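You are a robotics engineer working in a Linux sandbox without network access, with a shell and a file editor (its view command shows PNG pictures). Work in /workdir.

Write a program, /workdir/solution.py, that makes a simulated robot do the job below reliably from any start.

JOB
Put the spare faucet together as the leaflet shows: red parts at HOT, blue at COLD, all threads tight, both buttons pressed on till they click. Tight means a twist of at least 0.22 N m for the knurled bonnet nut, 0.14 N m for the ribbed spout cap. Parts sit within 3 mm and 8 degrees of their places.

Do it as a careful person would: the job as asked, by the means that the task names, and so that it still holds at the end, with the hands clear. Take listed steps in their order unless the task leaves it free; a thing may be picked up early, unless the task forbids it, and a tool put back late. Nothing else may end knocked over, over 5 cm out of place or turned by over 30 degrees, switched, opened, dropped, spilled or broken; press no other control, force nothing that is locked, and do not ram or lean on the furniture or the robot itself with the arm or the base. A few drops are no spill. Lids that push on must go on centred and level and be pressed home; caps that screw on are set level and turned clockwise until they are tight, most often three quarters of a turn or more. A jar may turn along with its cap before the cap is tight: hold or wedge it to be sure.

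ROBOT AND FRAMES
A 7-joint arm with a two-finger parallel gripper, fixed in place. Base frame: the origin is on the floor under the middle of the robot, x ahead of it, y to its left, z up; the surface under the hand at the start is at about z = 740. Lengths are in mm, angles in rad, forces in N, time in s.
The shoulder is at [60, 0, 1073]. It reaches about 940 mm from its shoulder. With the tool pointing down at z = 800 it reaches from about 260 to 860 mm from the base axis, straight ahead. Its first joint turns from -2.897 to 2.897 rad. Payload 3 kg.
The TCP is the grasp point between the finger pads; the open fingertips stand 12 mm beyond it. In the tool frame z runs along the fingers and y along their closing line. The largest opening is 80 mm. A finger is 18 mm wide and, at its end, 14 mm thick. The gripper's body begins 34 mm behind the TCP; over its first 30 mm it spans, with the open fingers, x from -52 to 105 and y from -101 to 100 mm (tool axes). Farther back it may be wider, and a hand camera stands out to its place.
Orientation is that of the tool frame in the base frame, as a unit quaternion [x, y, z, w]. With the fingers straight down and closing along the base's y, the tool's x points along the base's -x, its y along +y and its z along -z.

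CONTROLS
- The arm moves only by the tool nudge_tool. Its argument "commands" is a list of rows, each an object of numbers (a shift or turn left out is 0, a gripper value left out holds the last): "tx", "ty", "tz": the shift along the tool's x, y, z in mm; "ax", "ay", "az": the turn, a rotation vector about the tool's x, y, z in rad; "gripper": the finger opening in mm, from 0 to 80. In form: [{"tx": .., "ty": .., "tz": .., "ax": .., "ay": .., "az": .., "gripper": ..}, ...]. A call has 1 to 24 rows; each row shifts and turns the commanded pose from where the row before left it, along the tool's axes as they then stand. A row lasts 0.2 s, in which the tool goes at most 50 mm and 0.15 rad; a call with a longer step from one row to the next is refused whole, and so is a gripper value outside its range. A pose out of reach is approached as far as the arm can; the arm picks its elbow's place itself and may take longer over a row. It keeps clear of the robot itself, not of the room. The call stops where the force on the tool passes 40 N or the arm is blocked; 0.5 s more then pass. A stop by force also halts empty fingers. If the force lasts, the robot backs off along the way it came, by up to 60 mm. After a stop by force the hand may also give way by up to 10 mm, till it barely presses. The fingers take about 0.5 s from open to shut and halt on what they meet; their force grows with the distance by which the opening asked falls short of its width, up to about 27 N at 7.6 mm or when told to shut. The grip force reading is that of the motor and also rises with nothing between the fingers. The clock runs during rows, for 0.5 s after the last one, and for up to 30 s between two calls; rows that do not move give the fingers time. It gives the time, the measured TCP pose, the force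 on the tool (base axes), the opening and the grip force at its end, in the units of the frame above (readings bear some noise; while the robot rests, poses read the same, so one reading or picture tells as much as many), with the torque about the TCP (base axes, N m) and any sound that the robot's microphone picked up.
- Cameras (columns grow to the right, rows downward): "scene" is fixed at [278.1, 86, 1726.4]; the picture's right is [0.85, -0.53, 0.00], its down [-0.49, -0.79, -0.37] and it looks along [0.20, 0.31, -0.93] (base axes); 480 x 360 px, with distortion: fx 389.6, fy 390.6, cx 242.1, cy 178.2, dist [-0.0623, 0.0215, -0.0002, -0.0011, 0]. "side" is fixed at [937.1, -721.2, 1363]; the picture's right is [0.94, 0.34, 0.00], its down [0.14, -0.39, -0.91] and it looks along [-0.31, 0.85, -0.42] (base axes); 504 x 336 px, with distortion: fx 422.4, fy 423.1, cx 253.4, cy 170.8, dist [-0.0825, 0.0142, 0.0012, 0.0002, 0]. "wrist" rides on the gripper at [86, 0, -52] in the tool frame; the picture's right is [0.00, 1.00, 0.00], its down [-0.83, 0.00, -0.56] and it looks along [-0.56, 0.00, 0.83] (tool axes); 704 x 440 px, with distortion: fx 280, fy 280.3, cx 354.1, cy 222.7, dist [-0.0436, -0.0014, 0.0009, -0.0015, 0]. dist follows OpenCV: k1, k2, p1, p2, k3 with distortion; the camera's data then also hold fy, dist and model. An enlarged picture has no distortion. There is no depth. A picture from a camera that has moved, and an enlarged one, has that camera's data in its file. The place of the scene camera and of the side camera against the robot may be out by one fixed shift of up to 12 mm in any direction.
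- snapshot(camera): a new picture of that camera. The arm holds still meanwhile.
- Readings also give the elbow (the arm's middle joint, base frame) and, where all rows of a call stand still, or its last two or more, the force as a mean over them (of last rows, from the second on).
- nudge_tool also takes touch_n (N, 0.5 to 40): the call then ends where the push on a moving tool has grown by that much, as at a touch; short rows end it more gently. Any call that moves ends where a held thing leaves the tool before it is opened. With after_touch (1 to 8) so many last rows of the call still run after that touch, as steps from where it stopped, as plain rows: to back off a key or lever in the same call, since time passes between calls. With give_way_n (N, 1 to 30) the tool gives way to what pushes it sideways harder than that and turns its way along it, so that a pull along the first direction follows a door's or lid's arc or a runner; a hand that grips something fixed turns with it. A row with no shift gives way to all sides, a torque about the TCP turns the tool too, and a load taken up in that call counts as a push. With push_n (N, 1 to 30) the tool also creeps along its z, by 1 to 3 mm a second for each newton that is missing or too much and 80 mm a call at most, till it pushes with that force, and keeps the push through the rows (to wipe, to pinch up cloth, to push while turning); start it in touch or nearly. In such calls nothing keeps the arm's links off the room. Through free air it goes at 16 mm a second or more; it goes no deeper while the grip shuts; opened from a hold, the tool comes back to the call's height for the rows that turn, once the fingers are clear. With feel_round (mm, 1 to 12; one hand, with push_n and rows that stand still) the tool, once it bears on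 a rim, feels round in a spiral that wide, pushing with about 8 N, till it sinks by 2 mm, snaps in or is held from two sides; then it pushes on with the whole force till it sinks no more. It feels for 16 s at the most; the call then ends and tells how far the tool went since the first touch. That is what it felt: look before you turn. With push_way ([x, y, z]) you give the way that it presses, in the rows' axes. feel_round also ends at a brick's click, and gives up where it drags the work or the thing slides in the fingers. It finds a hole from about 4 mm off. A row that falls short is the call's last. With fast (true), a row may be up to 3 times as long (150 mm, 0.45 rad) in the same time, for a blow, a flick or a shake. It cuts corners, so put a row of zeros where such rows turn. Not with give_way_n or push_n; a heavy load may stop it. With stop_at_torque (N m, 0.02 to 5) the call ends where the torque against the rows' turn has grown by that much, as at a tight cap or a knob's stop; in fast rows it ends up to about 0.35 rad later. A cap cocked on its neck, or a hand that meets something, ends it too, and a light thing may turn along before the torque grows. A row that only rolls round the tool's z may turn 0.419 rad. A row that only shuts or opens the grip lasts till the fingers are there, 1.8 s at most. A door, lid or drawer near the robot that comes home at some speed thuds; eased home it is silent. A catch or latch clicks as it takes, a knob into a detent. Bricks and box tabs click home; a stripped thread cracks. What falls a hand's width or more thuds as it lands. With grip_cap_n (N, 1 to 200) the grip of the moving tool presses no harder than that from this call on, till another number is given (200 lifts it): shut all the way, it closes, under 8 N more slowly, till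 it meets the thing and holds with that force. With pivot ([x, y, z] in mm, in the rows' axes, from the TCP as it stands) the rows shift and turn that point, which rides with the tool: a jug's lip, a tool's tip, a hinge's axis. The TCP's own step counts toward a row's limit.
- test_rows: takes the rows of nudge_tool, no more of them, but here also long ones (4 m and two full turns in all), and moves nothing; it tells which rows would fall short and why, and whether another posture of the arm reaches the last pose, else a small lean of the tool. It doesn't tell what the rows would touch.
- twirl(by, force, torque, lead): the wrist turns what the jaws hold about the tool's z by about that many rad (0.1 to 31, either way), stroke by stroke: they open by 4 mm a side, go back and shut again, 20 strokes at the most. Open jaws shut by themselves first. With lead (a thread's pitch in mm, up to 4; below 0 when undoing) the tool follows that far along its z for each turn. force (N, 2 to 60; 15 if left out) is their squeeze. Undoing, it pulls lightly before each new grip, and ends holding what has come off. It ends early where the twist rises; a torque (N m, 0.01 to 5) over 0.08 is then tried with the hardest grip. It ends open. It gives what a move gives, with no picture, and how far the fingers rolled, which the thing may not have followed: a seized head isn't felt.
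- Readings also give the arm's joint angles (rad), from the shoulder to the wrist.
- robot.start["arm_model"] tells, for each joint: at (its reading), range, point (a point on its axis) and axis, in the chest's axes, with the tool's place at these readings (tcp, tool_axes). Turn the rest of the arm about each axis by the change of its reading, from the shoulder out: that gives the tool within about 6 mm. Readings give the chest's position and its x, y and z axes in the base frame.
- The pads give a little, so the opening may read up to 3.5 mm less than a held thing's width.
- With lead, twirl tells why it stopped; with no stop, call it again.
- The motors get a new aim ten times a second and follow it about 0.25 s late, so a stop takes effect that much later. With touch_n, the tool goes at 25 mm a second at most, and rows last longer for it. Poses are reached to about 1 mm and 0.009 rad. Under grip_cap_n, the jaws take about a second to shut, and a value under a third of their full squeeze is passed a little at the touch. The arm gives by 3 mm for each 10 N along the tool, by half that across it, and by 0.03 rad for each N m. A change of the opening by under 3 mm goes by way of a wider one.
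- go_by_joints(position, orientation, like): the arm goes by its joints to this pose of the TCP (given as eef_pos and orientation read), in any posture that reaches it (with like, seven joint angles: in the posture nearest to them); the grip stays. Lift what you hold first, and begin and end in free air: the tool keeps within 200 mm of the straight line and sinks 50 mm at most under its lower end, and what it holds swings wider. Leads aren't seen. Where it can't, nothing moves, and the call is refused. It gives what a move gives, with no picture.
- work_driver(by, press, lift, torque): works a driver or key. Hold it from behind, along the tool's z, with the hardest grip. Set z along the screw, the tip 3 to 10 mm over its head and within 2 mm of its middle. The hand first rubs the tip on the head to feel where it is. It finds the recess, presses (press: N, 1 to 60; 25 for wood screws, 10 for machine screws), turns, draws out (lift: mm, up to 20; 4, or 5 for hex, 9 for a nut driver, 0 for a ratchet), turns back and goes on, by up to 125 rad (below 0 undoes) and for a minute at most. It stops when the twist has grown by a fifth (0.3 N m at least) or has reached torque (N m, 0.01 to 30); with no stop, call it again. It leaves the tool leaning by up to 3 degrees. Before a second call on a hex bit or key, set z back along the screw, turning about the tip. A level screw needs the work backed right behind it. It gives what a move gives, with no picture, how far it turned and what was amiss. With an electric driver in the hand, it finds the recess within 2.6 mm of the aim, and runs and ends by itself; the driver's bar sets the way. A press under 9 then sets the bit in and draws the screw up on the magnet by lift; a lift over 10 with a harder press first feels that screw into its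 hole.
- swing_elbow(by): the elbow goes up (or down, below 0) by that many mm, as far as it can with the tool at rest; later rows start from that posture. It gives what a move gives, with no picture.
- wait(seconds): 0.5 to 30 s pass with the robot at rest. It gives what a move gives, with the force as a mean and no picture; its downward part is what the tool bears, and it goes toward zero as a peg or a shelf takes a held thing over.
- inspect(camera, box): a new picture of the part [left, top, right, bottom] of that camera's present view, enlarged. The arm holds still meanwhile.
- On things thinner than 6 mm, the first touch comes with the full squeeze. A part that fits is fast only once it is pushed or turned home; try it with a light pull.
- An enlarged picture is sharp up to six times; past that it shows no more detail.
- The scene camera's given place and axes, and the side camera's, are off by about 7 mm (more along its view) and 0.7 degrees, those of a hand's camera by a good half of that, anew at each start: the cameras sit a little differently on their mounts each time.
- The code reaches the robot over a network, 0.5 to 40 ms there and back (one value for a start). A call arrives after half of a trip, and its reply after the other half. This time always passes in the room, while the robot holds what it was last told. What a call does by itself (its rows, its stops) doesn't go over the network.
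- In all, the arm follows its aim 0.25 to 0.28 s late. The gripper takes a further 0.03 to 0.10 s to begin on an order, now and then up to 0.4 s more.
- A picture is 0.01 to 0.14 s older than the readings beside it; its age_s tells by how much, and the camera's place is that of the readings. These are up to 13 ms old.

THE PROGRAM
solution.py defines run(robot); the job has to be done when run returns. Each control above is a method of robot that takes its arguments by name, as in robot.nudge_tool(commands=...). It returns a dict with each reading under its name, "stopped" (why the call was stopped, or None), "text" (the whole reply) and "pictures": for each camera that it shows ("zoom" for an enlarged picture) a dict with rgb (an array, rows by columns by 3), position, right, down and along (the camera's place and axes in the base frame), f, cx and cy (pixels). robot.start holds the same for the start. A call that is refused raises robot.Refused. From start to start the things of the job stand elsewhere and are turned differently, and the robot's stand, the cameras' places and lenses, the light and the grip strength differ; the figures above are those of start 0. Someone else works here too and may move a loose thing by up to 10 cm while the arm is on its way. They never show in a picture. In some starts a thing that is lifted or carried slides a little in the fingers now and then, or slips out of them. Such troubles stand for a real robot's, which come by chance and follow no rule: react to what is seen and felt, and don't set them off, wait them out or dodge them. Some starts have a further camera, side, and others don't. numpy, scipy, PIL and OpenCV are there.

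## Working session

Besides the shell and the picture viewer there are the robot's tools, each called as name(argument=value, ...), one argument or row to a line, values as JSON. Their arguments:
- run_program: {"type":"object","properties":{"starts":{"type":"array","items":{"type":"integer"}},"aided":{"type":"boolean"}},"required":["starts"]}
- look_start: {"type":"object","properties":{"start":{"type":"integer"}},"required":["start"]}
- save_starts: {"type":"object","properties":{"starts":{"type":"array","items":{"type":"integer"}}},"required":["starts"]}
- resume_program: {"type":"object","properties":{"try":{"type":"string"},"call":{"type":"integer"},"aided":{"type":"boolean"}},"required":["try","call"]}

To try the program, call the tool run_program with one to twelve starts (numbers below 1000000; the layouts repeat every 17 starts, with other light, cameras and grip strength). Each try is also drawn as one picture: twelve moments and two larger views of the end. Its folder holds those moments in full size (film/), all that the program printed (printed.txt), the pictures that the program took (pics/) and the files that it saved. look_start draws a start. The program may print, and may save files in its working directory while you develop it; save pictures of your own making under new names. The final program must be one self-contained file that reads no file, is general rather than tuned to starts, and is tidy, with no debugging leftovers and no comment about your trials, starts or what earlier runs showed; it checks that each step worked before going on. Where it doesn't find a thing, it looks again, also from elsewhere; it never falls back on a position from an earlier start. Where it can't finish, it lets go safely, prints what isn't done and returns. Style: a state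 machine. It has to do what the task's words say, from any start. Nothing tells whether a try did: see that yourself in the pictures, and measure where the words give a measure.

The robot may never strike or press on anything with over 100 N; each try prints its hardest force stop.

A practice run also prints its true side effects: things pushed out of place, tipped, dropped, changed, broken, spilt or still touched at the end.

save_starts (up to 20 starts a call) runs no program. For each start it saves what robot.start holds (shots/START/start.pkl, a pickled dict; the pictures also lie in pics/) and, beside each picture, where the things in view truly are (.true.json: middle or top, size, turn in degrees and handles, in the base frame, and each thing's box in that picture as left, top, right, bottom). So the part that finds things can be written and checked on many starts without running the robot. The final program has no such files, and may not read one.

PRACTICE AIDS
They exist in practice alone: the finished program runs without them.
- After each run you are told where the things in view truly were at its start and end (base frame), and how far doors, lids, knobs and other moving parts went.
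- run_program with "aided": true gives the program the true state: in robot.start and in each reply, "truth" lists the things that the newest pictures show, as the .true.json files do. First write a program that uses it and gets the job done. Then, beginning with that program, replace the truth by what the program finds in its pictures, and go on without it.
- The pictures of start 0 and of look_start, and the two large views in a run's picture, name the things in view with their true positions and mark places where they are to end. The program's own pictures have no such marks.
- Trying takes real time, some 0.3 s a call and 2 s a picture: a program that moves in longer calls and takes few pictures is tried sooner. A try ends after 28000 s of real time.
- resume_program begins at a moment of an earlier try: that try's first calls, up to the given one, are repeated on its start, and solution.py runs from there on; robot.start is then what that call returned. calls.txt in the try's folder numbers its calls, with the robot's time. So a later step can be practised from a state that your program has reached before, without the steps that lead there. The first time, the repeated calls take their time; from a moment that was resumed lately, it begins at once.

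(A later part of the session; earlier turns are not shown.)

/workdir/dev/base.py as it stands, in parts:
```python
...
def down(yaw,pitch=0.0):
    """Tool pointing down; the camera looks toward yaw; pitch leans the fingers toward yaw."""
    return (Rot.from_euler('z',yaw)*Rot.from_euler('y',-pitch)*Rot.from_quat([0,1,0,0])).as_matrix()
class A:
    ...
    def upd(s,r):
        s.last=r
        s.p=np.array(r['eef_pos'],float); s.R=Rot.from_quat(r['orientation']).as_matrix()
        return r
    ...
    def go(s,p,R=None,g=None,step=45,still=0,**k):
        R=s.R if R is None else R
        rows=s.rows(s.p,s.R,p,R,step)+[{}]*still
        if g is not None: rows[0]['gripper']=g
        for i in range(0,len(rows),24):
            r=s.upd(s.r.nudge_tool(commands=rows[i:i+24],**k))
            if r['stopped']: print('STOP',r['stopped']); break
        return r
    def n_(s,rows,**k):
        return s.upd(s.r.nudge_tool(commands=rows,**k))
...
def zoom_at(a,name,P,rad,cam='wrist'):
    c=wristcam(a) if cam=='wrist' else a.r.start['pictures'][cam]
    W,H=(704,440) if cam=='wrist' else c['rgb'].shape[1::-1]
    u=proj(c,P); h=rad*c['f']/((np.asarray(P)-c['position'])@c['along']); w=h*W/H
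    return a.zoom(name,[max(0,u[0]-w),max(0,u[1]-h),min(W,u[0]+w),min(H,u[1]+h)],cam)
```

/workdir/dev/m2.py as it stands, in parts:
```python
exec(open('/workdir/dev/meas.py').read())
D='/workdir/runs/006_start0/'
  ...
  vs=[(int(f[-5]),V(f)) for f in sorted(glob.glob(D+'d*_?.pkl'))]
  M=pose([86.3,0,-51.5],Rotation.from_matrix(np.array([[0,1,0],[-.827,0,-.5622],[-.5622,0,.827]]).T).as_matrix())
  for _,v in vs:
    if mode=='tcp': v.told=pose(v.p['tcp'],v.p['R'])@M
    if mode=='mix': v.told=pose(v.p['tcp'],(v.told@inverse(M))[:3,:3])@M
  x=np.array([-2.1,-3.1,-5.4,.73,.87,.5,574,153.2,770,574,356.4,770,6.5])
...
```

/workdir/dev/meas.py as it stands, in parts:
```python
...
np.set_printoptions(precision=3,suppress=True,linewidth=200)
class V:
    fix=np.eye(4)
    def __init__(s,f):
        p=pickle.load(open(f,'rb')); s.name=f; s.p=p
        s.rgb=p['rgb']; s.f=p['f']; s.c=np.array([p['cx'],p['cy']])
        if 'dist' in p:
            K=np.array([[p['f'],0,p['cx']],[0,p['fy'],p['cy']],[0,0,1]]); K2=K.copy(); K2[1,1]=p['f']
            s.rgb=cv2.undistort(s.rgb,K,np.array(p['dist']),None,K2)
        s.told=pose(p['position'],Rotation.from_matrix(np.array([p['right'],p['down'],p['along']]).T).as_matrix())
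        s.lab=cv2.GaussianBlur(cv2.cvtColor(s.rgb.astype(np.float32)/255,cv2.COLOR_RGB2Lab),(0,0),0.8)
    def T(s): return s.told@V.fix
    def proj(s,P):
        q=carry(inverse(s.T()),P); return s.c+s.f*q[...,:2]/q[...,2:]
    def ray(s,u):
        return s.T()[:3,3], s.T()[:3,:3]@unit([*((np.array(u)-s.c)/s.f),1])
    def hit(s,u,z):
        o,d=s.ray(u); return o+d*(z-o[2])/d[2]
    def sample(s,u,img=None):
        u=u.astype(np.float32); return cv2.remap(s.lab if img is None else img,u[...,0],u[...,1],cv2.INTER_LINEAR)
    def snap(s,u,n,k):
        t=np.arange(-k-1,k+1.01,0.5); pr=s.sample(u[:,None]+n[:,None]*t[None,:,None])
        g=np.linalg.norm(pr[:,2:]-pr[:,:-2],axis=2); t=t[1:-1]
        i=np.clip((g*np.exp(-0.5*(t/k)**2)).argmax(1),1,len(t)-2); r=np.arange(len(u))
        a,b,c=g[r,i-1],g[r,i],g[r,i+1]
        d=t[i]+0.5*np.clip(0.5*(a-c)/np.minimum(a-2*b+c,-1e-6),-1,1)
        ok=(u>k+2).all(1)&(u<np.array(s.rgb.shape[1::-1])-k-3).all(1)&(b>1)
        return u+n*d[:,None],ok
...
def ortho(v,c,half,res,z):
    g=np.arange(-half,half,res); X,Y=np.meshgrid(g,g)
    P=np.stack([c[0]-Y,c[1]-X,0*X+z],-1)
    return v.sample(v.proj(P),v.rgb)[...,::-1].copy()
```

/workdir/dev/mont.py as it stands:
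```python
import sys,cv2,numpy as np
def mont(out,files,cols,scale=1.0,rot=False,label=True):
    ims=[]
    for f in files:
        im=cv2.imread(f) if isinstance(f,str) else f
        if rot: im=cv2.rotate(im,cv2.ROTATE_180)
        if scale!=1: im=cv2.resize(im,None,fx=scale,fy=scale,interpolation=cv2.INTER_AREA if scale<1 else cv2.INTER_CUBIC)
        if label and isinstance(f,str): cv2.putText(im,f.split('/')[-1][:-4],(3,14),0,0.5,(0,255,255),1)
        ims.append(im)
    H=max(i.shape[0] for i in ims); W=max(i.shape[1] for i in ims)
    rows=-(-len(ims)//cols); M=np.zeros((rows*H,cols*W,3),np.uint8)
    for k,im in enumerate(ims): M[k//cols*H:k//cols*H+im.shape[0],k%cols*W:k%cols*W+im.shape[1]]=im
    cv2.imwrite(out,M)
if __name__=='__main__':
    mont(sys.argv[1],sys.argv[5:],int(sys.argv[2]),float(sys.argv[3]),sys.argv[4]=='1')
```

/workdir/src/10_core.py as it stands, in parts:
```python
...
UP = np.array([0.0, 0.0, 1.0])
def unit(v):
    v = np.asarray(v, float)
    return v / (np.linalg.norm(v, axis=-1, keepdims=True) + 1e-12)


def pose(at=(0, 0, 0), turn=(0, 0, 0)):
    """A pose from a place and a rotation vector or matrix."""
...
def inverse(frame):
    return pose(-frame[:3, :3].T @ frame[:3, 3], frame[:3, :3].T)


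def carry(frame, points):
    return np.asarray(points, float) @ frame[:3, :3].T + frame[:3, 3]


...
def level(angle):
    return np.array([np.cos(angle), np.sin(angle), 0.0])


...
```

View /workdir/view/a.png

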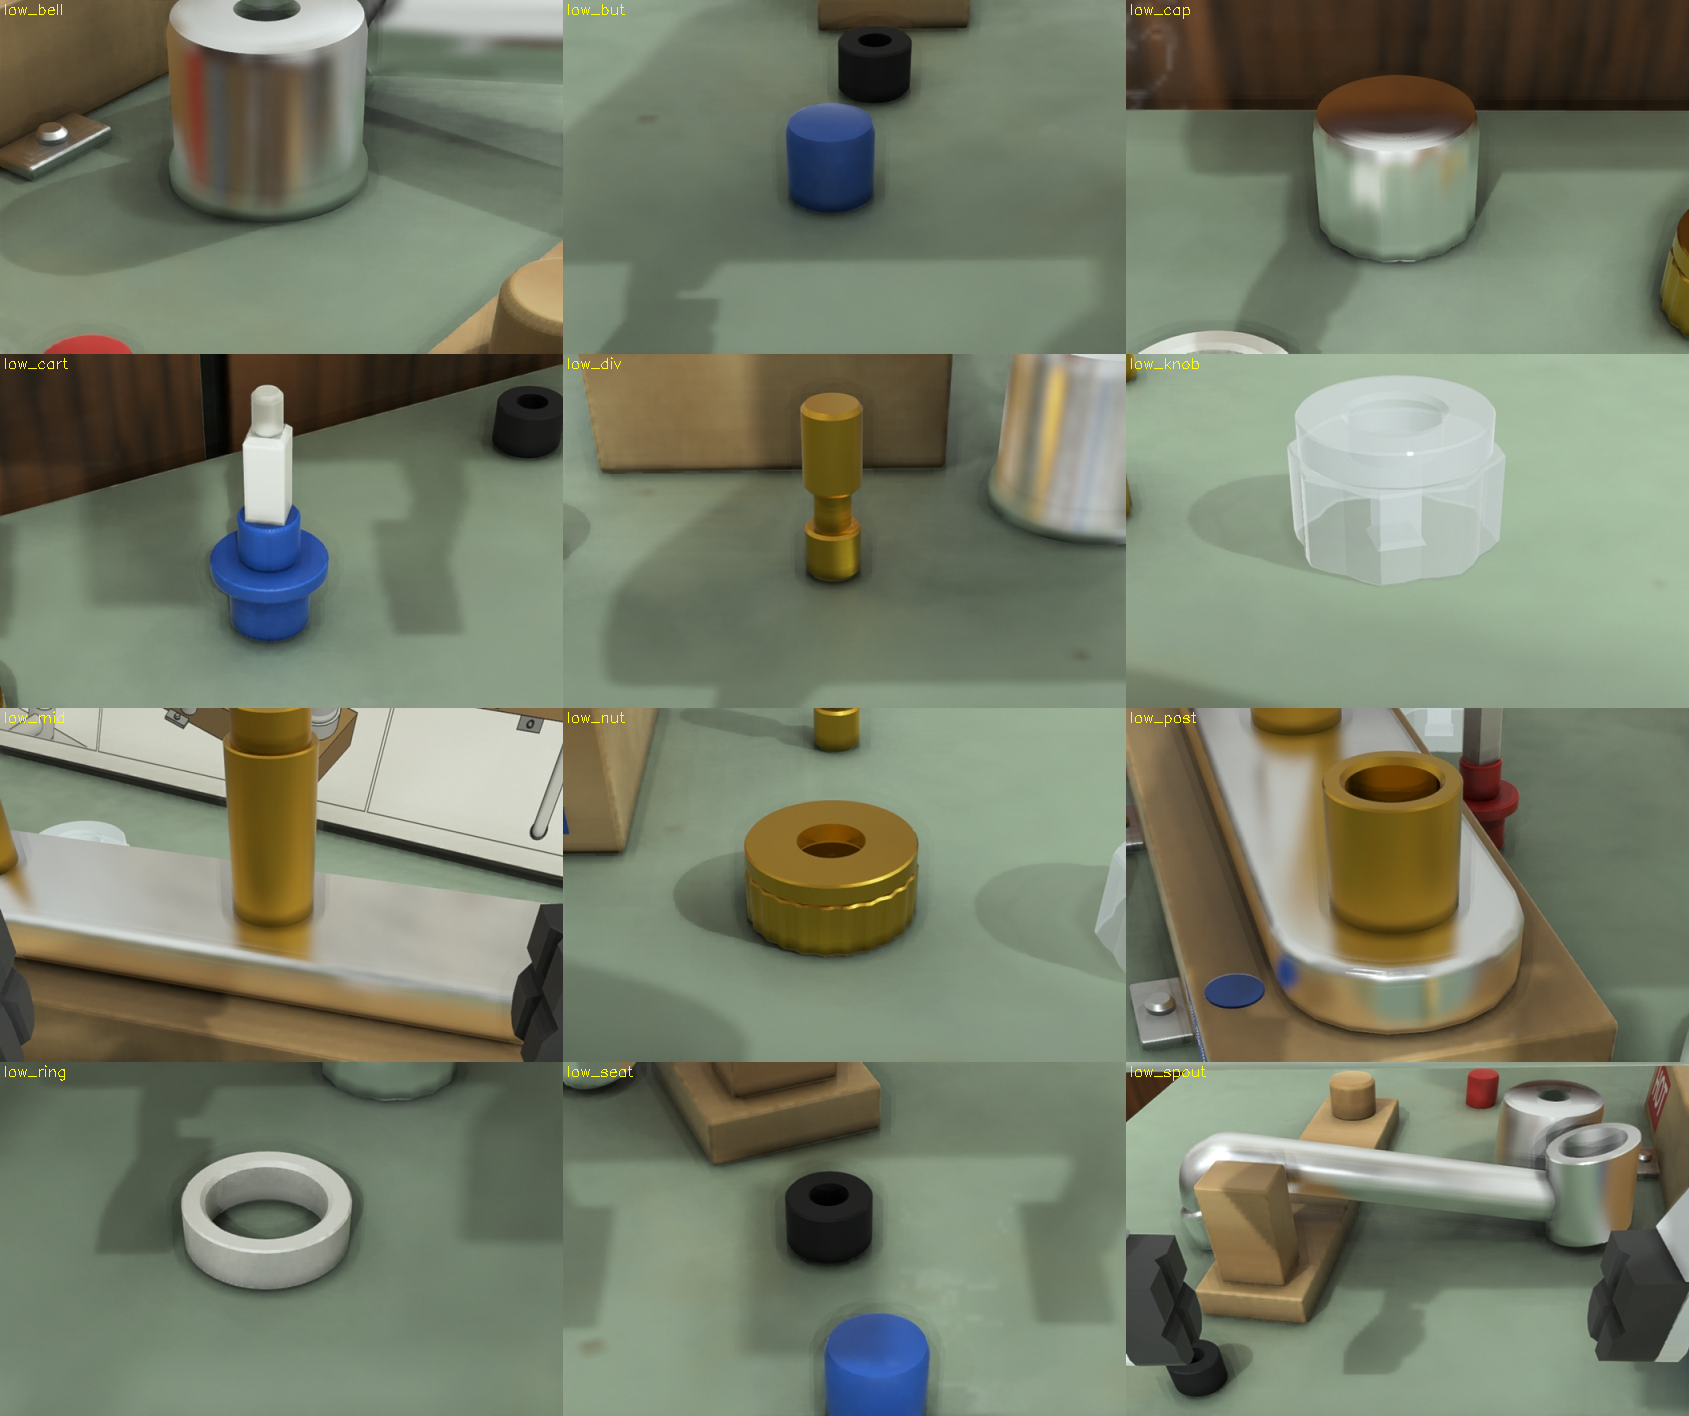

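```bash
cd /workdir; python3 - <<'E'
s=open('dev/meas.py').read()
s=s.replace("        s.lab=","        if 'tcp' in p and np.linalg.norm(p['position']-p['tcp'])<120: s.told=pose(p['tcp'],(s.told@inverse(M))[:3,:3])@M\n        s.lab=")
s=s.replace("class V:\n    fix=np.eye(4)","""M=pose([86.3,0,-51.5],Rotation.from_matrix(np.array([[0,1,0],[-.827,0,-.5622],[-.5622,0,.827]]).T).as_matrix())
_x=np.load('/workdir/dev/fix_mix.npy')
class V:
    fix=pose(_x[:3],_x[3:6]/100)""")
s+='''
def section(v,c,hw,z0,z1,res=0.125,side=None,up=UP):
    c=np.array(c,float); side=unit(np.cross(c-v.T()[:3,3],UP)) if side is None else np.array(side)
    X,Z=np.meshgrid(np.arange(-hw,hw,res),np.arange(z1,z0,-res))
    im=v.sample(v.proj(c+X[...,None]*side+Z[...,None]*up),v.rgb)[...,::-1].copy(); ov=im.copy()
    st=5 if res<0.2 else 10
    for z in range(-100,200,st):
        y=int(round((z1-z)/res)); cv2.line(ov,(0,y),(9999,y),(0,0,255)); cv2.putText(im,str(z),(0,y),0,0.4,(0,255,255))
    for x in range(-200,200,st):
        u=int(round((x+hw)/res)); cv2.line(ov,(u,0),(u,9999),(0,0,255)); cv2.putText(im,str(x),(u,10),0,0.35,(0,255,255))
    return cv2.addWeighted(im,0.7,ov,0.3,0)
'''
open('dev/meas.py','w').write(s)
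E
cat > dev/m3.py <<'E'
exec(open('/workdir/dev/meas.py').read())
D='/workdir/runs/006_start0/low_'
L=[('cart',[569,501,740]),('bell',[509,286,740]),('knob',[528,-3,740]),('div',[622,71,740]),('nut',[541,73,740]),('but',[393,74,740]),('seat',[404,124,740]),('ring',[386,450,740]),('cap',[416,520,740]),('post',[610,153.3,770]),('mid',[610,255,780])]
ims=[section(V(D+n+'.pkl'),c,27,-6,50 if i<4 or i>7 else 22) for i,(n,c) in enumerate(L)]
ims.append(section(V('/workdir/runs/005_start0/b1_1.pkl'),[610,255,790],27,-6,50))
cv2.imwrite('/workdir/view/a.png',np.vstack([np.hstack(ims[i:i+4]) for i in (0,4,8)]))
E
python3 dev/m3.py
```

```text
(no output)
```

View /workdir/view/a.png

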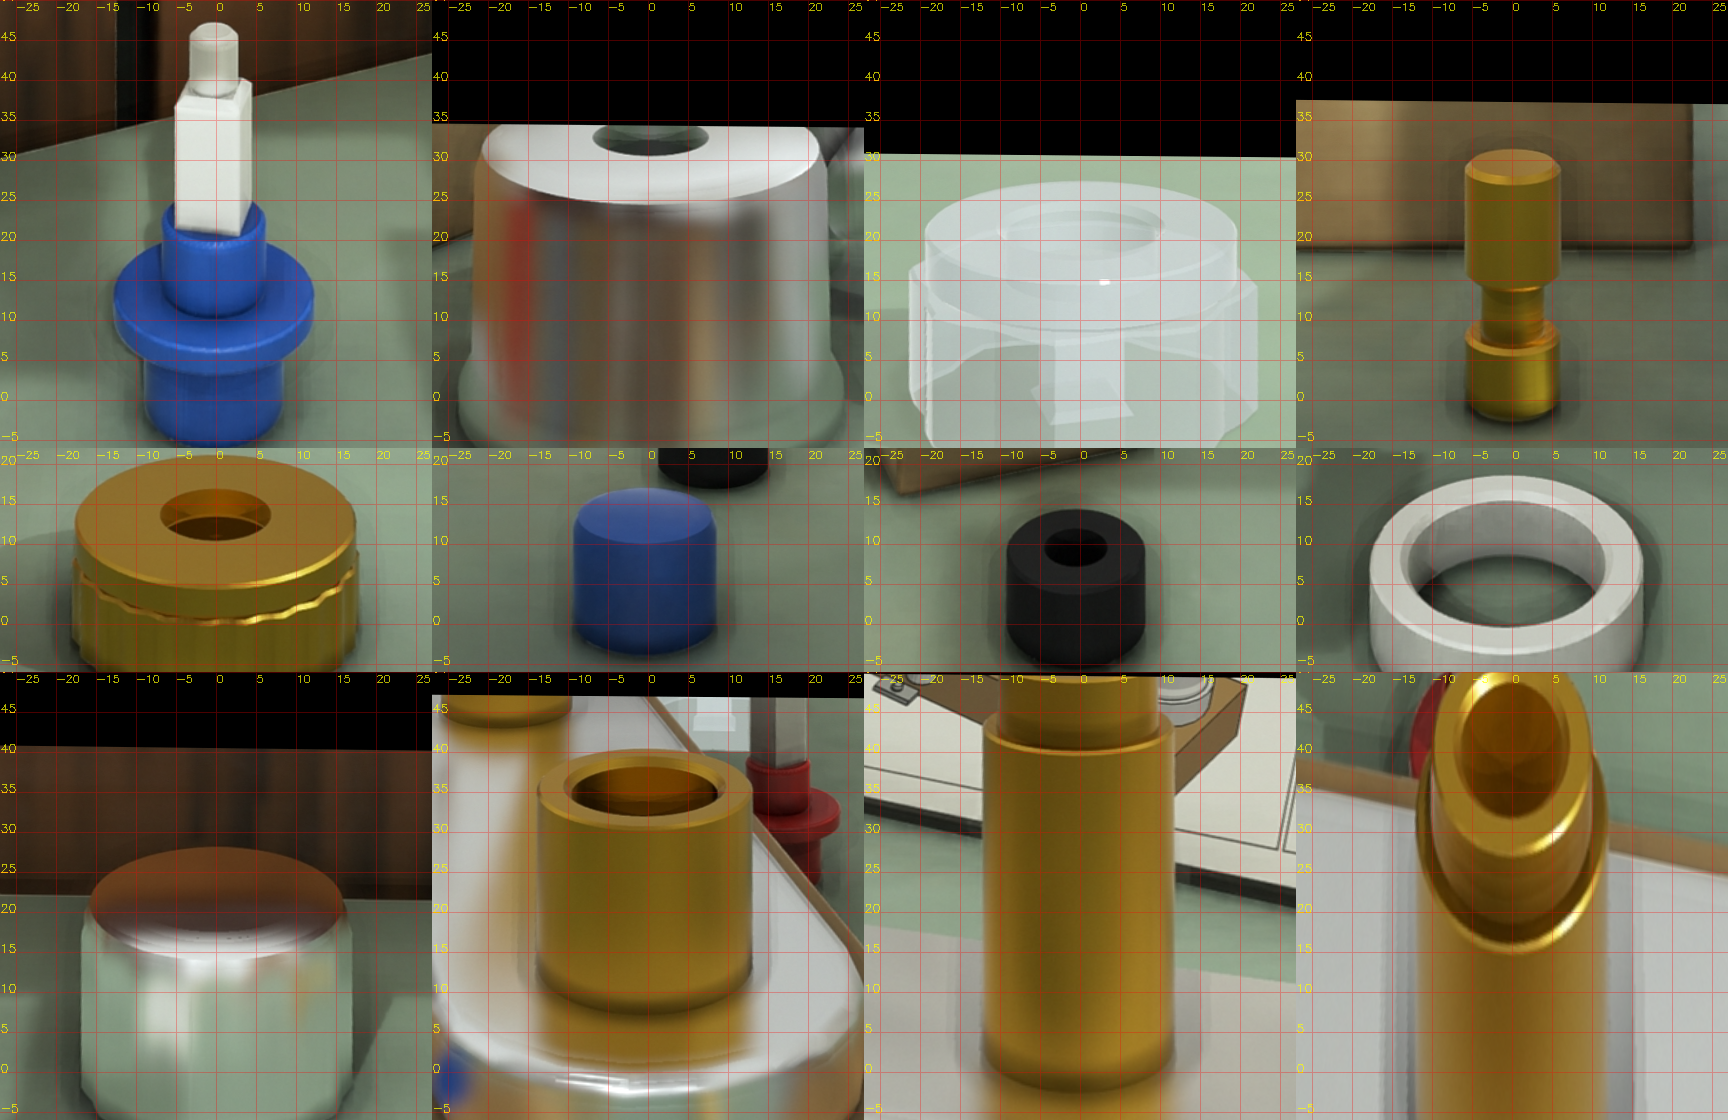

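```bash
cd /workdir; cat > dev/e1.py <<'E'
def run(robot):
    a=A(robot)
    a.go([550,0,950],down(0,0),still=2)
    for g in (80,40,20,0):
        a.n_([{'gripper':g}]); print(g,a.last['finger_gap'],a.last['grip_force'],a.last['time'])
        zoom_at(a,f'pad{g}',a.p+a.R@[0,g/2+3,0],18)
    a.n_([{'gripper':30}]); zoom_at(a,f'pads',a.p+a.R@[0,0,-10],30)
    a.go([780,-330,1150],down(2.0,0.4),still=3); zoom_at(a,'fside',a.p+[0,0,10],40,'side')
    a.go([550,0,950],down(0,0),still=2)
    first=True
    for x in (280,310,340,380,780,820,860):
        out=''
        for yaw in np.arange(-2.2,3.9,0.4):
            rows=a.rows(a.p,a.R,a.p,down(yaw/2),n=1)+a.rows(a.p,down(yaw/2),[x,0,900],down(yaw),n=1)+[{'tz':145}]
            r=robot.test_rows(commands=rows)
            if first: print(r); first=False
            out+=f'\n  {yaw:.1f} '+r['text'][:150]
        print(x,out)
    print(a.last['time'],robot.wait(seconds=0.5)['time'])
E
cat dev/base.py dev/e1.py > solution.py
cat > dev/m3.py <<'E'
exec(open('/workdir/dev/meas.py').read())
D='/workdir/runs/005_start0/'
ims=[section(V(f),[453,225,740],100,-15,65,0.22,side=level(np.radians(11))) for f in (D+'sp0.pkl',D+'sp2.pkl','/workdir/runs/006_start0/low_spout.pkl')]
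o=ortho(V(D+'hi2.pkl'),[650,250],450,1.0,740)
for g in range(0,900,100):
    cv2.line(o,(0,g),(900,g),(0,0,200)); cv2.line(o,(g,0),(g,900),(0,0,200)); cv2.putText(o,str(1100-g),(0,g),0,.5,(0,255,255)); cv2.putText(o,str(700-g),(g,12),0,.5,(0,255,255))
mont('/workdir/view/a.png',[np.vstack(ims),o],2)
E
python3 dev/m3.py
```

```text
(no output)
```

run_program(
  starts=[0],
  aided=true,
)

```text
start 0: the program ran to its end; ended at 19 s after 127 calls; force stops 0; side effects: none; picture: runs/007_start0/film.png
truly, at the start (base frame, mm): rubber seat middle [662.0, 538.0, 745.0], turned 119.0 degrees; red cartridge middle [667.0, 271.0, 763.0], turned -68.0 degrees; chrome bell middle [486.0, 314.0, 757.0], turned 82.0 degrees; acrylic knob middle [682.0, 363.0, 751.0], turned 72.0 degrees; rubber seat middle [404.0, 124.0, 745.0], turned -82.0 degrees; blue cartridge middle [569.0, 501.0, 763.0], turned -129.0 degrees; chrome bell middle [683.0, 105.0, 757.0], turned -69.0 degrees; acrylic knob middle [528.0, -3.0, 751.0], turned 104.0 degrees; brass diverter middle [622.0, 71.0, 755.0], turned -9.0 degrees; nylon ring middle [386.0, 450.0, 744.0], turned 7.0 degrees; swing spout middle [453.0, 225.0, 761.0], turned -79.0 degrees; knurled bonnet nut middle [487.0, 489.0, 747.0], turned 132.0 degrees; red button middle [473.0, 381.0, 747.0], turned 127.0 degrees; knurled bonnet nut middle [541.0, 73.0, 747.0], turned 3.0 degrees; blue button middle [393.0, 74.0, 747.0], turned -173.0 degrees; ribbed spout cap middle [416.0, 520.0, 751.0], turned 48.0 degrees
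truly, at the end (base frame, mm): rubber seat middle [662.0, 538.0, 745.0], turned 119.0 degrees; red cartridge middle [667.0, 271.0, 763.0], turned -68.0 degrees; chrome bell middle [486.0, 314.0, 757.0], turned 82.0 degrees; acrylic knob middle [682.0, 363.0, 751.0], turned 72.0 degrees; rubber seat middle [404.0, 124.0, 745.0], turned -82.0 degrees; blue cartridge middle [569.0, 501.0, 763.0], turned -129.0 degrees; chrome bell middle [683.0, 105.0, 757.0], turned -69.0 degrees; acrylic knob middle [528.0, -3.0, 751.0], turned 104.0 degrees; brass diverter middle [622.0, 71.0, 755.0], turned -9.0 degrees; nylon ring middle [386.0, 450.0, 744.0], turned 7.0 degrees; swing spout middle [453.0, 225.0, 761.0], turned -79.0 degrees; knurled bonnet nut middle [487.0, 489.0, 747.0], turned 132.0 degrees; red button middle [473.0, 381.0, 747.0], turned 127.0 degrees; knurled bonnet nut middle [541.0, 73.0, 747.0], turned 3.0 degrees; blue button middle [393.0, 74.0, 747.0], turned -173.0 degrees; ribbed spout cap middle [416.0, 520.0, 751.0], turned 48.0 degrees
 3 (row 3: joint 4 at its end (1 is at the shoulder); short by 44.0 mm and 0.0 rad; another posture of the arm reaches the last p
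  2.2 every row is in reach
  2.6 every row is in reach
  3.0 would fall short: row 3 (row 3: joint 4 at its end (1 is at the shoulder); short by 45.0 mm and 0.0 rad; another posture of the arm reaches the last p
  3.4 would fall short: row 3 (row 3: the arm would meet the robot's body; short by 95.0 mm and 0.0 rad; another posture of the arm reaches the last pose)
  3.8 would fall short: row 3 (row 3: the arm would meet the robot's body; short by 104.0 mm and 0.0 rad; another posture of the arm reaches the last pose)
380 
  -2.2 every row is in reach
  -1.8 every row is in reach
  -1.4 every row is in reach
  -1.0 every row is in reach
  -0.6 every row is in reach
  -0.2 every row is in reach
  0.2 every row is in reach
  0.6 every row is in reach
  1.0 every row is in reach
  1.4 every row is in reach
  1.8 every row is in reach
  2.2 every row is in reach
  2.6 every row is in reach
  3.0 every row is in reach
  3.4 every row is in reach
  3.8 every row is in reach
780 
  -2.2 every row is in reach
  -1.8 every row is in reach
  -1.4 every row is in reach
  -1.0 every row is in reach
  -0.6 every row is in reach
  -0.2 every row is in reach
  0.2 every row is in reach
  0.6 every row is in reach
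  1.0 every row is in reach
  1.4 every row is in reach
  1.8 every row is in reach
  2.2 every row is in reach
  2.6 every row is in reach
  3.0 every row is in reach
  3.4 every row is in reach
  3.8 every row is in reach
820 
  -2.2 every row is in reach
  -1.8 every row is in reach
  -1.4 every row is in reach
  -1.0 every row is in reach
  -0.6 every row is in reach
  -0.2 every row is in reach
  0.2 every row is in reach
  0.6 every row is in reach
  1.0 every row is in reach
  1.4 every row is in reach
  1.8 every row is in reach
  2.2 every row is in reach
  2.6 every row is in reach
  3.0 every row is in reach
  3.4 every row is in reach
  3.8 every row is in reach
860 
  -2.2 every row is in reach
  -1.8 every row is in reach
  -1.4 every row is in reach
  -1.0 every row is in reach
  -0.6 every row is in reach
  -0.2 every row is in reach
  0.2 every row is in reach
  0.6 every row is in reach
  1.0 every row is in reach
  1.4 every row is in reach
  1.8 every row is in reach
  2.2 every row is in reach
  2.6 every row is in reach
  3.0 every row is in reach
  3.4 every row is in reach
  3.8 every row is in reach
15.1 19.1
```

View /workdir/view/a.png

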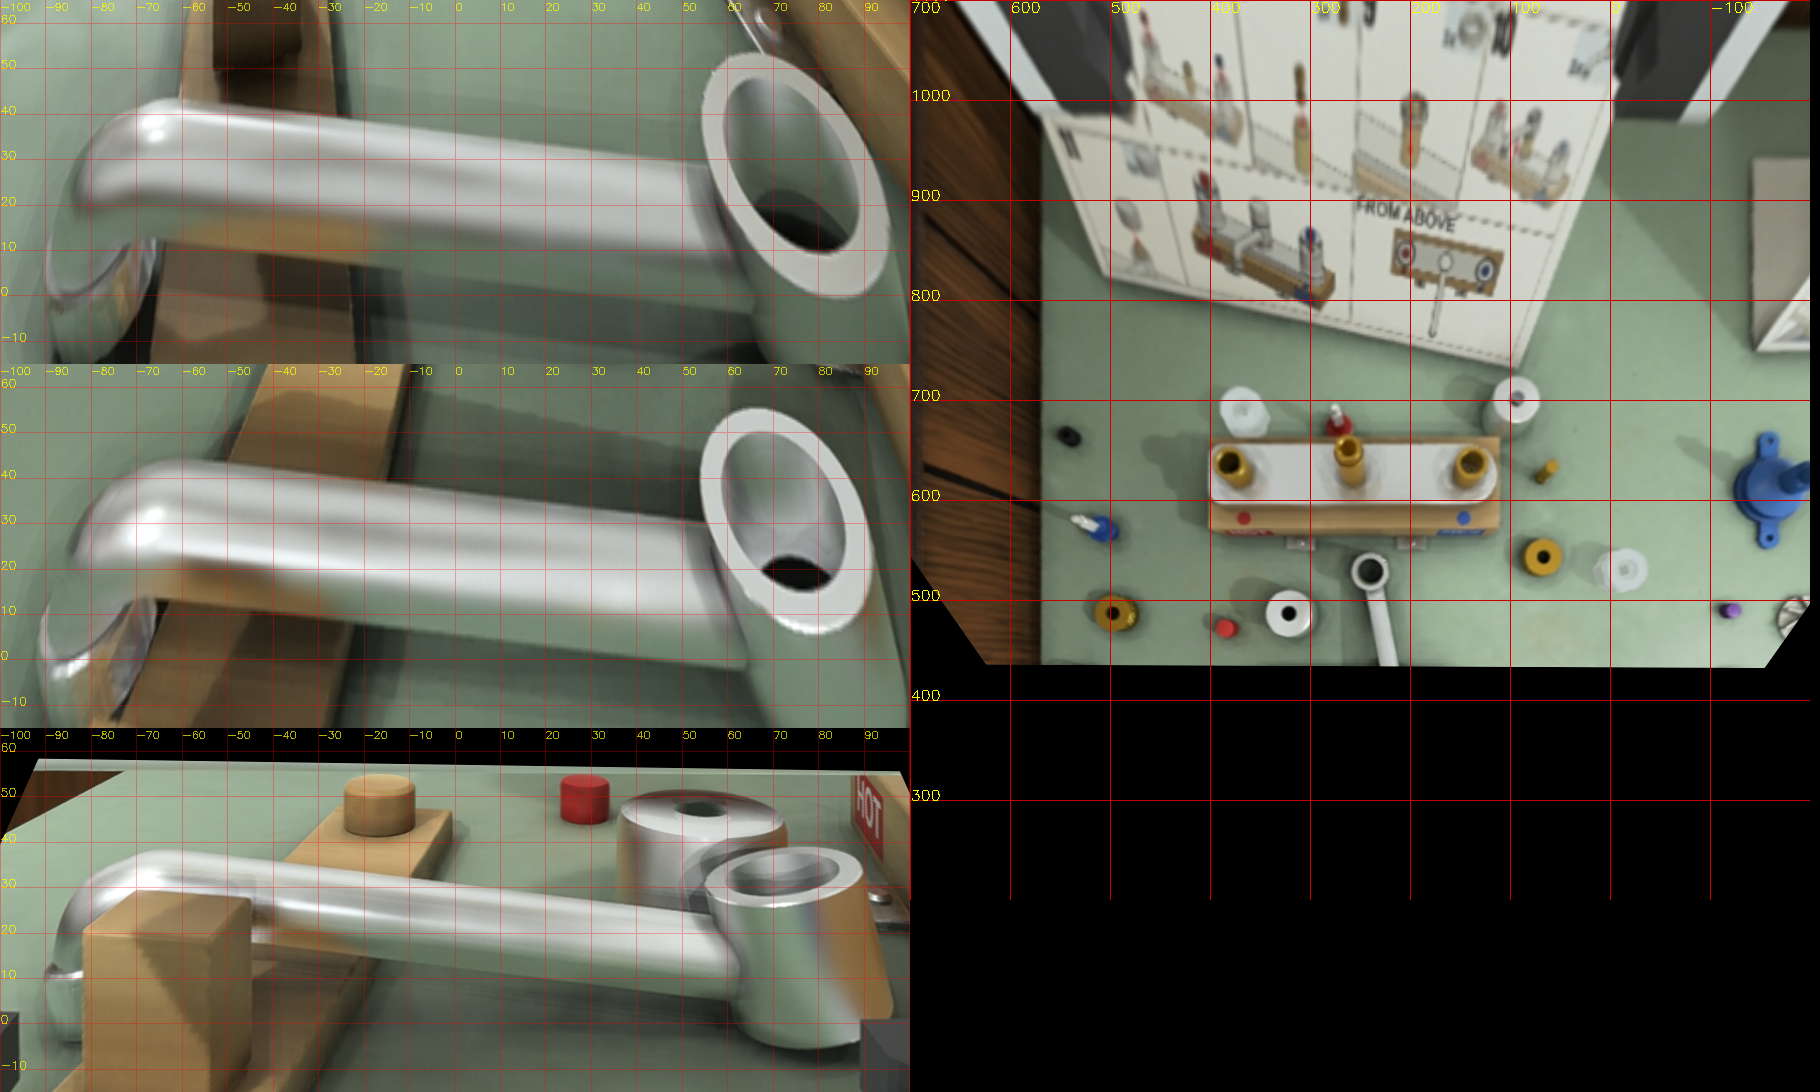

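```bash
cd /workdir/runs/007_start0; head -5 printed.txt | cut -c1-400; python3 - <<'E'
import re
for l in open('printed.txt').read().split('\n')[5:56]:
    if not l.startswith(' '): print('\n',l,end=': '); continue
    m=re.search(r'short by ([\d.]+)',l); print(l.split()[0]+':'+('ok' if 'every' in l else ('B' if 'body' in l else 'J'+l.split('joint ')[1][0] if 'joint' in l else '?')+m.group(1)),end=' ')
E
cd /workdir; cat > dev/m3.py <<'E'
exec(open('/workdir/dev/meas.py').read())
D='/workdir/runs/007_start0/'
ims=[]
for g in (80,40):
    v=V(D+f'pad{g}.pkl'); T=v.told@inverse(M)
    ims.append(section(v,carry(T,[0,g/2,0]),20,-20,25,0.1,side=T[:3,0],up=-T[:3,2]))
for n in ('pad0','pads'):
    v=V(D+n+'.pkl'); T=v.told@inverse(M)
    ims.append(section(v,carry(T,[9,0,0]),30,-20,25,0.1,side=T[:3,1],up=-T[:3,2]))
mont('/workdir/view/a.png',[np.hstack(ims[:2]),ims[2],cv2.imread(D+'fside.png'),ims[3]],2)
E
python3 dev/m3.py
```

```text
80 79.8 0.1 4.1
40 39.9 0.0 5.0
20 19.9 0.0 6.0
0 0.0 20.7 7.0
{'stopped': None, 'text': 'would fall short: row 2, 3 (row 2: joint 2, 4 at its end (1 is at the shoulder); short by 34.0 mm and 0.14 rad; another posture of the arm reaches the last pose)', 'would fall short': 'row 2, 3 (row 2: joint 2, 4 at its end (1 is at the shoulder); short by 34.0 mm and 0.14 rad; another posture of the arm reaches the last pose)', 'truth': [{'name': 'rubber seat', 'centre'

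 280 : -2.2:J234.0 -1.8:J234.0 -1.4:J233.0 -1.0:J233.0 -0.6:J233.0 -0.2:J234.0 0.2:B50.0 0.6:B50.0 1.0:B51.0 1.4:J233.0 1.8:J233.0 2.2:J234.0 2.6:B51.0 3.0:J437.0 3.4:B50.0 3.8:B50.0 
 310 : -2.2:J47.0 -1.8:J47.0 -1.4:J421.0 -1.0:B22.0 -0.6:B22.0 -0.2:B21.0 0.2:B21.0 0.6:B21.0 1.0:B22.0 1.4:B21.0 1.8:J46.0 2.2:J47.0 2.6:J26.0 3.0:B21.0 3.4:B22.0 3.8:B21.0 
 340 : -2.2:ok -1.8:ok -1.4:ok -1.0:ok -0.6:ok -0.2:ok 0.2:ok 0.6:ok 1.0:ok 1.4:ok 1.8:J444.0 2.2:ok 2.6:ok 3.0:J445.0 3.4:B95.0 3.8:B104.0 
```

View /workdir/view/a.png

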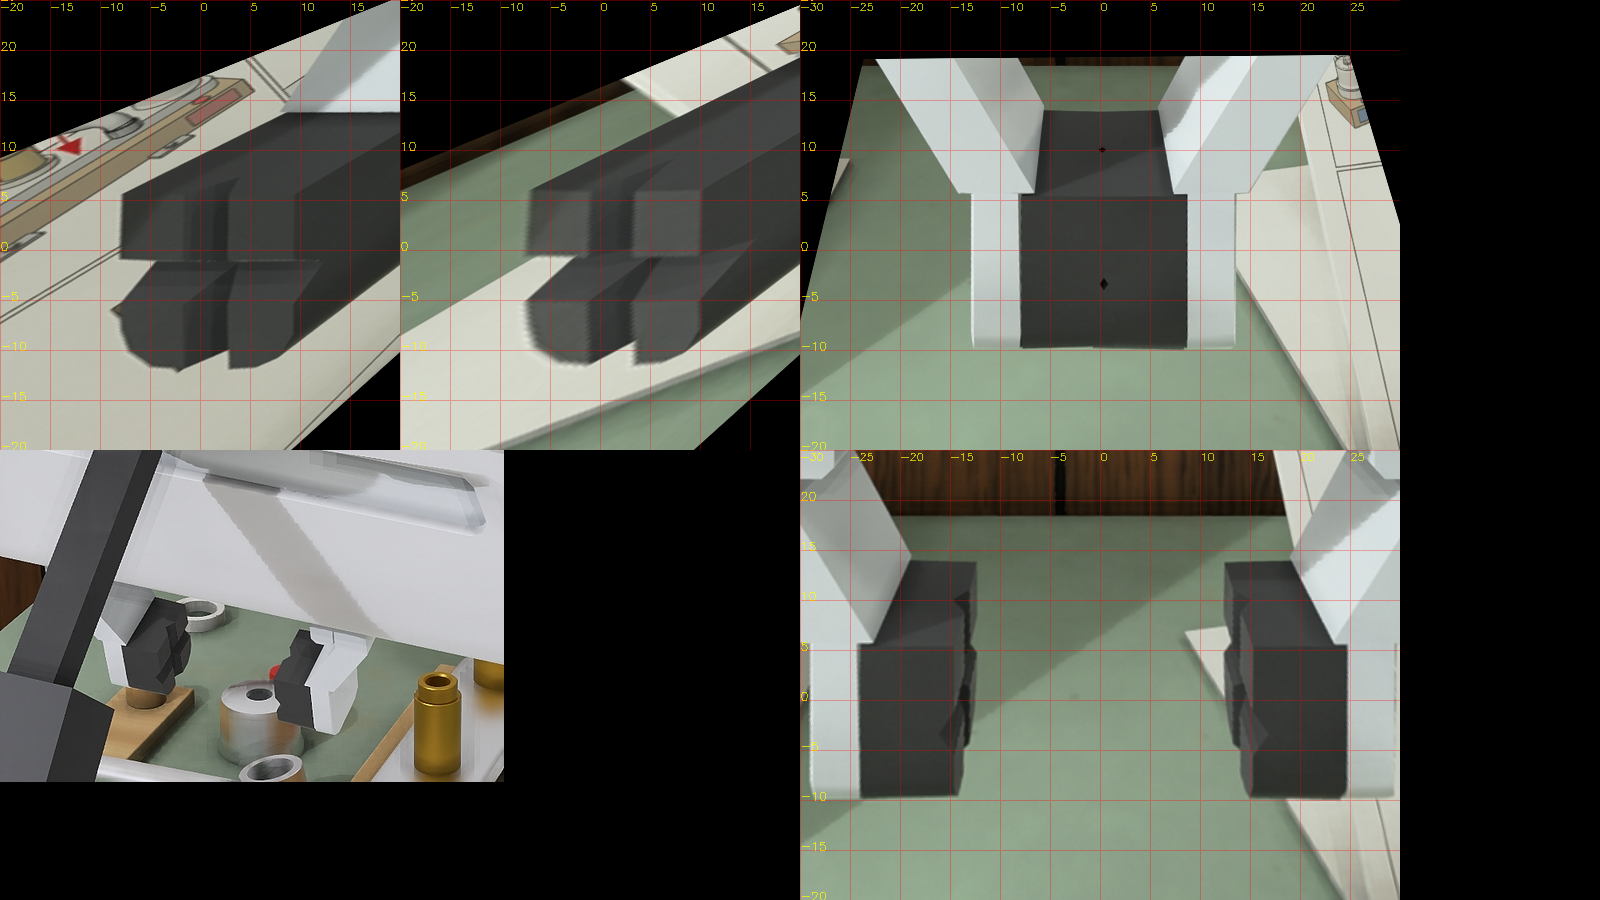

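```bash
cd /workdir; cat > dev/e2.py <<'E'
LOG=open('log.txt','w')
SKIP=('stopped','text','time','eef_pos','orientation','force','moment','finger_gap','grip_force','joint angles','elbow',"joints allow a turn about the tool's z of",'chest position','chest axes','truth','pictures')
def L(*x): print(*x,file=LOG,flush=True)
def show(a,tag):
    r=a.last; L(f"{tag} t{r['time']} p{r['eef_pos']} F{r['force']} Mz{r['moment'][2]} g{r['finger_gap']}/{r['grip_force']}",r['stopped'] or '',{k:v for k,v in r.items() if k not in SKIP} or '')
def fine(a,p,R,tol=0.4):
    for i in range(5):
        if np.linalg.norm((a.p-p)[:2])<tol and abs(a.p[2]-p[2])<0.8: break
        a.go(p,R)
def truth(a,name,near,tag):
    zoom_at(a,tag,near,32)
    T=[t for t in a.lastpic['truth'] if t['name']==name]
    if not T: L('  not in truth',name); return None
    t=min(T,key=lambda t:np.linalg.norm(np.array(t['centre'])-near)); L('  truth',tag,t['centre'],t['yaw'],t['tilt']); return t
def pick(a,name,c,yaw,w,h,k,off=(0,0),pitch=0):
    R=down(yaw,pitch); c=np.array(c,float)
    a.go([*a.p[:2],890]); a.go([*c[:2],890],R,g=w+14); a.go([*c[:2],815],R)
    t=truth(a,name,c,k+'_0'); p=np.array([*(np.array(t['centre'][:2])+off),740+h])
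    a.go(p+[0,0,25],R); fine(a,p+[0,0,25],R,0.8); a.go(p,R,step=10); fine(a,p,R)
    a.n_([{'gripper':0}]); show(a,k+' grip')
    truth(a,name,a.p-[0,0,8],k+'_1')
    a.go([*a.p[:2],900],step=25); truth(a,name,a.p-[0,0,8],k+'_2'); show(a,'lifted'); return t
def put(a,name,P,yaw,z0,z1,k,touch=6):
    R=down(yaw); a.go([*P,900],R); a.go([*P,z0],R,step=20); fine(a,np.array([*P,z0]),R); show(a,'over'); truth(a,name,a.p-[0,0,15],k+'_3')
    a.go([*a.p[:2],z1],step=2.5,touch_n=touch); show(a,'down')
def rel(a,name,w,k):
    truth(a,name,a.p-[0,0,15],k+'_4'); q=a.p-[0,0,15]
    a.n_([{'gripper':w+10}]); show(a,'open'); a.go(a.p+[0,0,50],step=20); truth(a,name,q,k+'_5')
def run(robot):
    a=A(robot); C=(610,153.3); M=(609.9,255)
    a.go([450,250,950],down(0))
    n='rubber seat'; pick(a,n,[404,124,745],1.3,17.4,16.5,'seat'); put(a,n,C,0,823.5,816,'seat'); rel(a,n,17.4,'seat')
    a.go([500,350,900],down(1.57))
    n='blue cartridge'; pick(a,n,[569,501,763],1.57,13,28,'cart'); a.go([550,350,900]); put(a,n,C,0,835,820,'cart'); rel(a,n,13,'cart')
    n='knurled bonnet nut'; pick(a,n,[541,73,747],0.8,36,15,'nut'); put(a,n,C,0,850,808,'nut'); truth(a,n,a.p-[0,0,10],'nut_a')
    for i in range(2):
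        a.upd(robot.twirl(by=8,force=15,torque=0.28,lead=1.5)); show(a,'twirl'); L(a.last['orientation']); truth(a,n,a.p-[0,0,10],f'nut_b{i}')
    rel(a,n,36,'nut')
    n='chrome bell'; pick(a,n,[486,314,757],0,45,31,'bell'); put(a,n,C,0,860,810,'bell'); rel(a,n,45,'bell')
    tc=truth(a,'blue cartridge',np.array([*C,820]),'stem')
    n='acrylic knob'; t=pick(a,n,[528,-3,751],np.radians(14),44,15,'knob'); put(a,n,C,np.radians((tc['yaw'] if tc else 51)%90),851,828,'knob'); rel(a,n,44,'knob')
    n='blue button'; pick(a,n,[393,74,747],0,18,19,'but'); put(a,n,C,0,862,848,'but',5); rel(a,n,18,'but')
    a.n_([{'gripper':0}]); a.go([*C,870]); a.go([*C,852],step=1,touch_n=25); show(a,'press'); a.go([*C,900]); truth(a,n,np.array([*C,840]),'but_6')
    n='brass diverter'; pick(a,n,[622,71,755],1.57,12,32,'div'); put(a,n,M,0,865,840,'div'); rel(a,n,12,'div')
    n='nylon ring'; pick(a,n,[386,450,744],1.57,34,14,'ring'); put(a,n,M,0,839,808,'ring'); rel(a,n,34,'ring')
    n='swing spout'; y=np.radians(11); pick(a,n,[453,225,761],y,34,27,'sp',off=73.6*np.array([np.cos(y),np.sin(y)]),pitch=np.radians(12))
    a.upd(robot.wait(seconds=2)); show(a,'weigh'); L(a.last['moment'])
    put(a,n,M,0,849,812,'sp'); rel(a,n,34,'sp')
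    a.go([450,350,900],down(1.57))
    n='ribbed spout cap'; pick(a,n,[416,520,751],1.57,34,16,'cap'); a.go([450,350,900]); put(a,n,M,0,856,835,'cap'); truth(a,n,a.p-[0,0,10],'cap_a')
    for i in range(2):
        a.upd(robot.twirl(by=8,force=15,torque=0.18,lead=1.5)); show(a,'twirl'); truth(a,n,a.p-[0,0,10],f'cap_b{i}')
    rel(a,n,34,'cap'); a.go([520,255,950],down(0)); zoom_at(a,'end',[580,220,800],100)
E
cat dev/base.py dev/e2.py > solution.py
```

```text
(no output)
```

run_program(
  starts=[0],
  aided=true,
)

```text
start 0: the program ran to its end; ended at 345 s after 285 calls; force stops 3, the hardest at 42 N; side effects: none; picture: runs/008_start0/film.png
truly, at the start (base frame, mm): rubber seat middle [662.0, 538.0, 745.0], turned 119.0 degrees; red cartridge middle [667.0, 271.0, 763.0], turned -68.0 degrees; chrome bell middle [486.0, 314.0, 757.0], turned 82.0 degrees; acrylic knob middle [682.0, 363.0, 751.0], turned 72.0 degrees; rubber seat middle [404.0, 124.0, 745.0], turned -82.0 degrees; blue cartridge middle [569.0, 501.0, 763.0], turned -129.0 degrees; chrome bell middle [683.0, 105.0, 757.0], turned -69.0 degrees; acrylic knob middle [528.0, -3.0, 751.0], turned 104.0 degrees; brass diverter middle [622.0, 71.0, 755.0], turned -9.0 degrees; nylon ring middle [386.0, 450.0, 744.0], turned 7.0 degrees; swing spout middle [453.0, 225.0, 761.0], turned -79.0 degrees; knurled bonnet nut middle [487.0, 489.0, 747.0], turned 132.0 degrees; red button middle [473.0, 381.0, 747.0], turned 127.0 degrees; knurled bonnet nut middle [541.0, 73.0, 747.0], turned 3.0 degrees; blue button middle [393.0, 74.0, 747.0], turned -173.0 degrees; ribbed spout cap middle [416.0, 520.0, 751.0], turned 48.0 degrees
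truly, at the end (base frame, mm): rubber seat middle [662.0, 538.0, 745.0], turned 119.0 degrees; red cartridge middle [768.0, 378.0, 749.0], turned -60.0 degrees; chrome bell middle [610.0, 153.0, 801.0], turned 81.0 degrees; acrylic knob middle [682.0, 363.0, 751.0], turned 72.0 degrees; rubber seat middle [610.0, 154.0, 789.0], turned -158.0 degrees; blue cartridge middle [610.0, 154.0, 818.0], turned 143.0 degrees; chrome bell middle [680.0, 102.0, 757.0], turned -70.0 degrees; acrylic knob middle [610.0, 154.0, 829.0], turned 143.0 degrees; brass diverter middle [610.0, 255.0, 823.0], turned -103.0 degrees; nylon ring middle [610.0, 255.0, 788.0], turned -82.0 degrees; swing spout middle [527.0, 327.0, 776.0], turned 67.0 degrees; knurled bonnet nut middle [487.0, 489.0, 747.0], turned 132.0 degrees; red button middle [473.0, 381.0, 747.0], turned 127.0 degrees; knurled bonnet nut middle [610.0, 153.0, 807.0], turned 129.0 degrees; blue button middle [610.0, 154.0, 841.0], turned -173.0 degrees; ribbed spout cap middle [718.0, 121.0, 757.0], turned 36.0 degrees
STOP stopped in row 4: the force on the tool changed by as much as was asked; the commanded pose now lies on the row's line, as far along as the tool got
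STOP stopped in row 7: the force on the tool changed by as much as was asked; the commanded pose now lies on the row's line, as far along as the tool got
STOP stopped in row 15: the force on the tool changed by as much as was asked; the commanded pose now lies on the row's line, as far along as the tool got
STOP stopped in row 21: the force on the tool changed by as much as was asked; the commanded pose now lies on the row's line, as far along as the tool got
STOP stopped in row 10: the force on the tool changed by as much as was asked; the commanded pose now lies on the row's line, as far along as the tool got
STOP stopped in row 5: the force on the tool changed by as much as was asked; the commanded pose now lies on the row's line, as far along as the tool got
STOP stopped in row 10: the force on the tool changed by as much as was asked; the commanded pose now lies on the row's line, as far along as the tool got
STOP stopped in row 8: the force on the tool changed by as much as was asked; the commanded pose now lies on the row's line, as far along as the tool got
STOP stopped in row 1: the force on the tool passed its limit at 40 N (the readings are from after the stop); the commanded pose is now the measured one
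STOP stopped in row 1: the force on the tool changed by as much as was asked; the commanded pose now lies on the row's line, as far along as the tool got
STOP stopped in row 3: the force on the tool passed its limit at 40 N (the readings are from after the stop); the commanded pose is now the measured one
STOP stopped in row 1: the force on the tool passed its limit at 42 N (the readings are from after the stop); the commanded pose is now the measured one
STOP stopped in row 3: the force on the tool changed by as much as was asked; the commanded pose now lies on the row's line, as far along as the tool got
```

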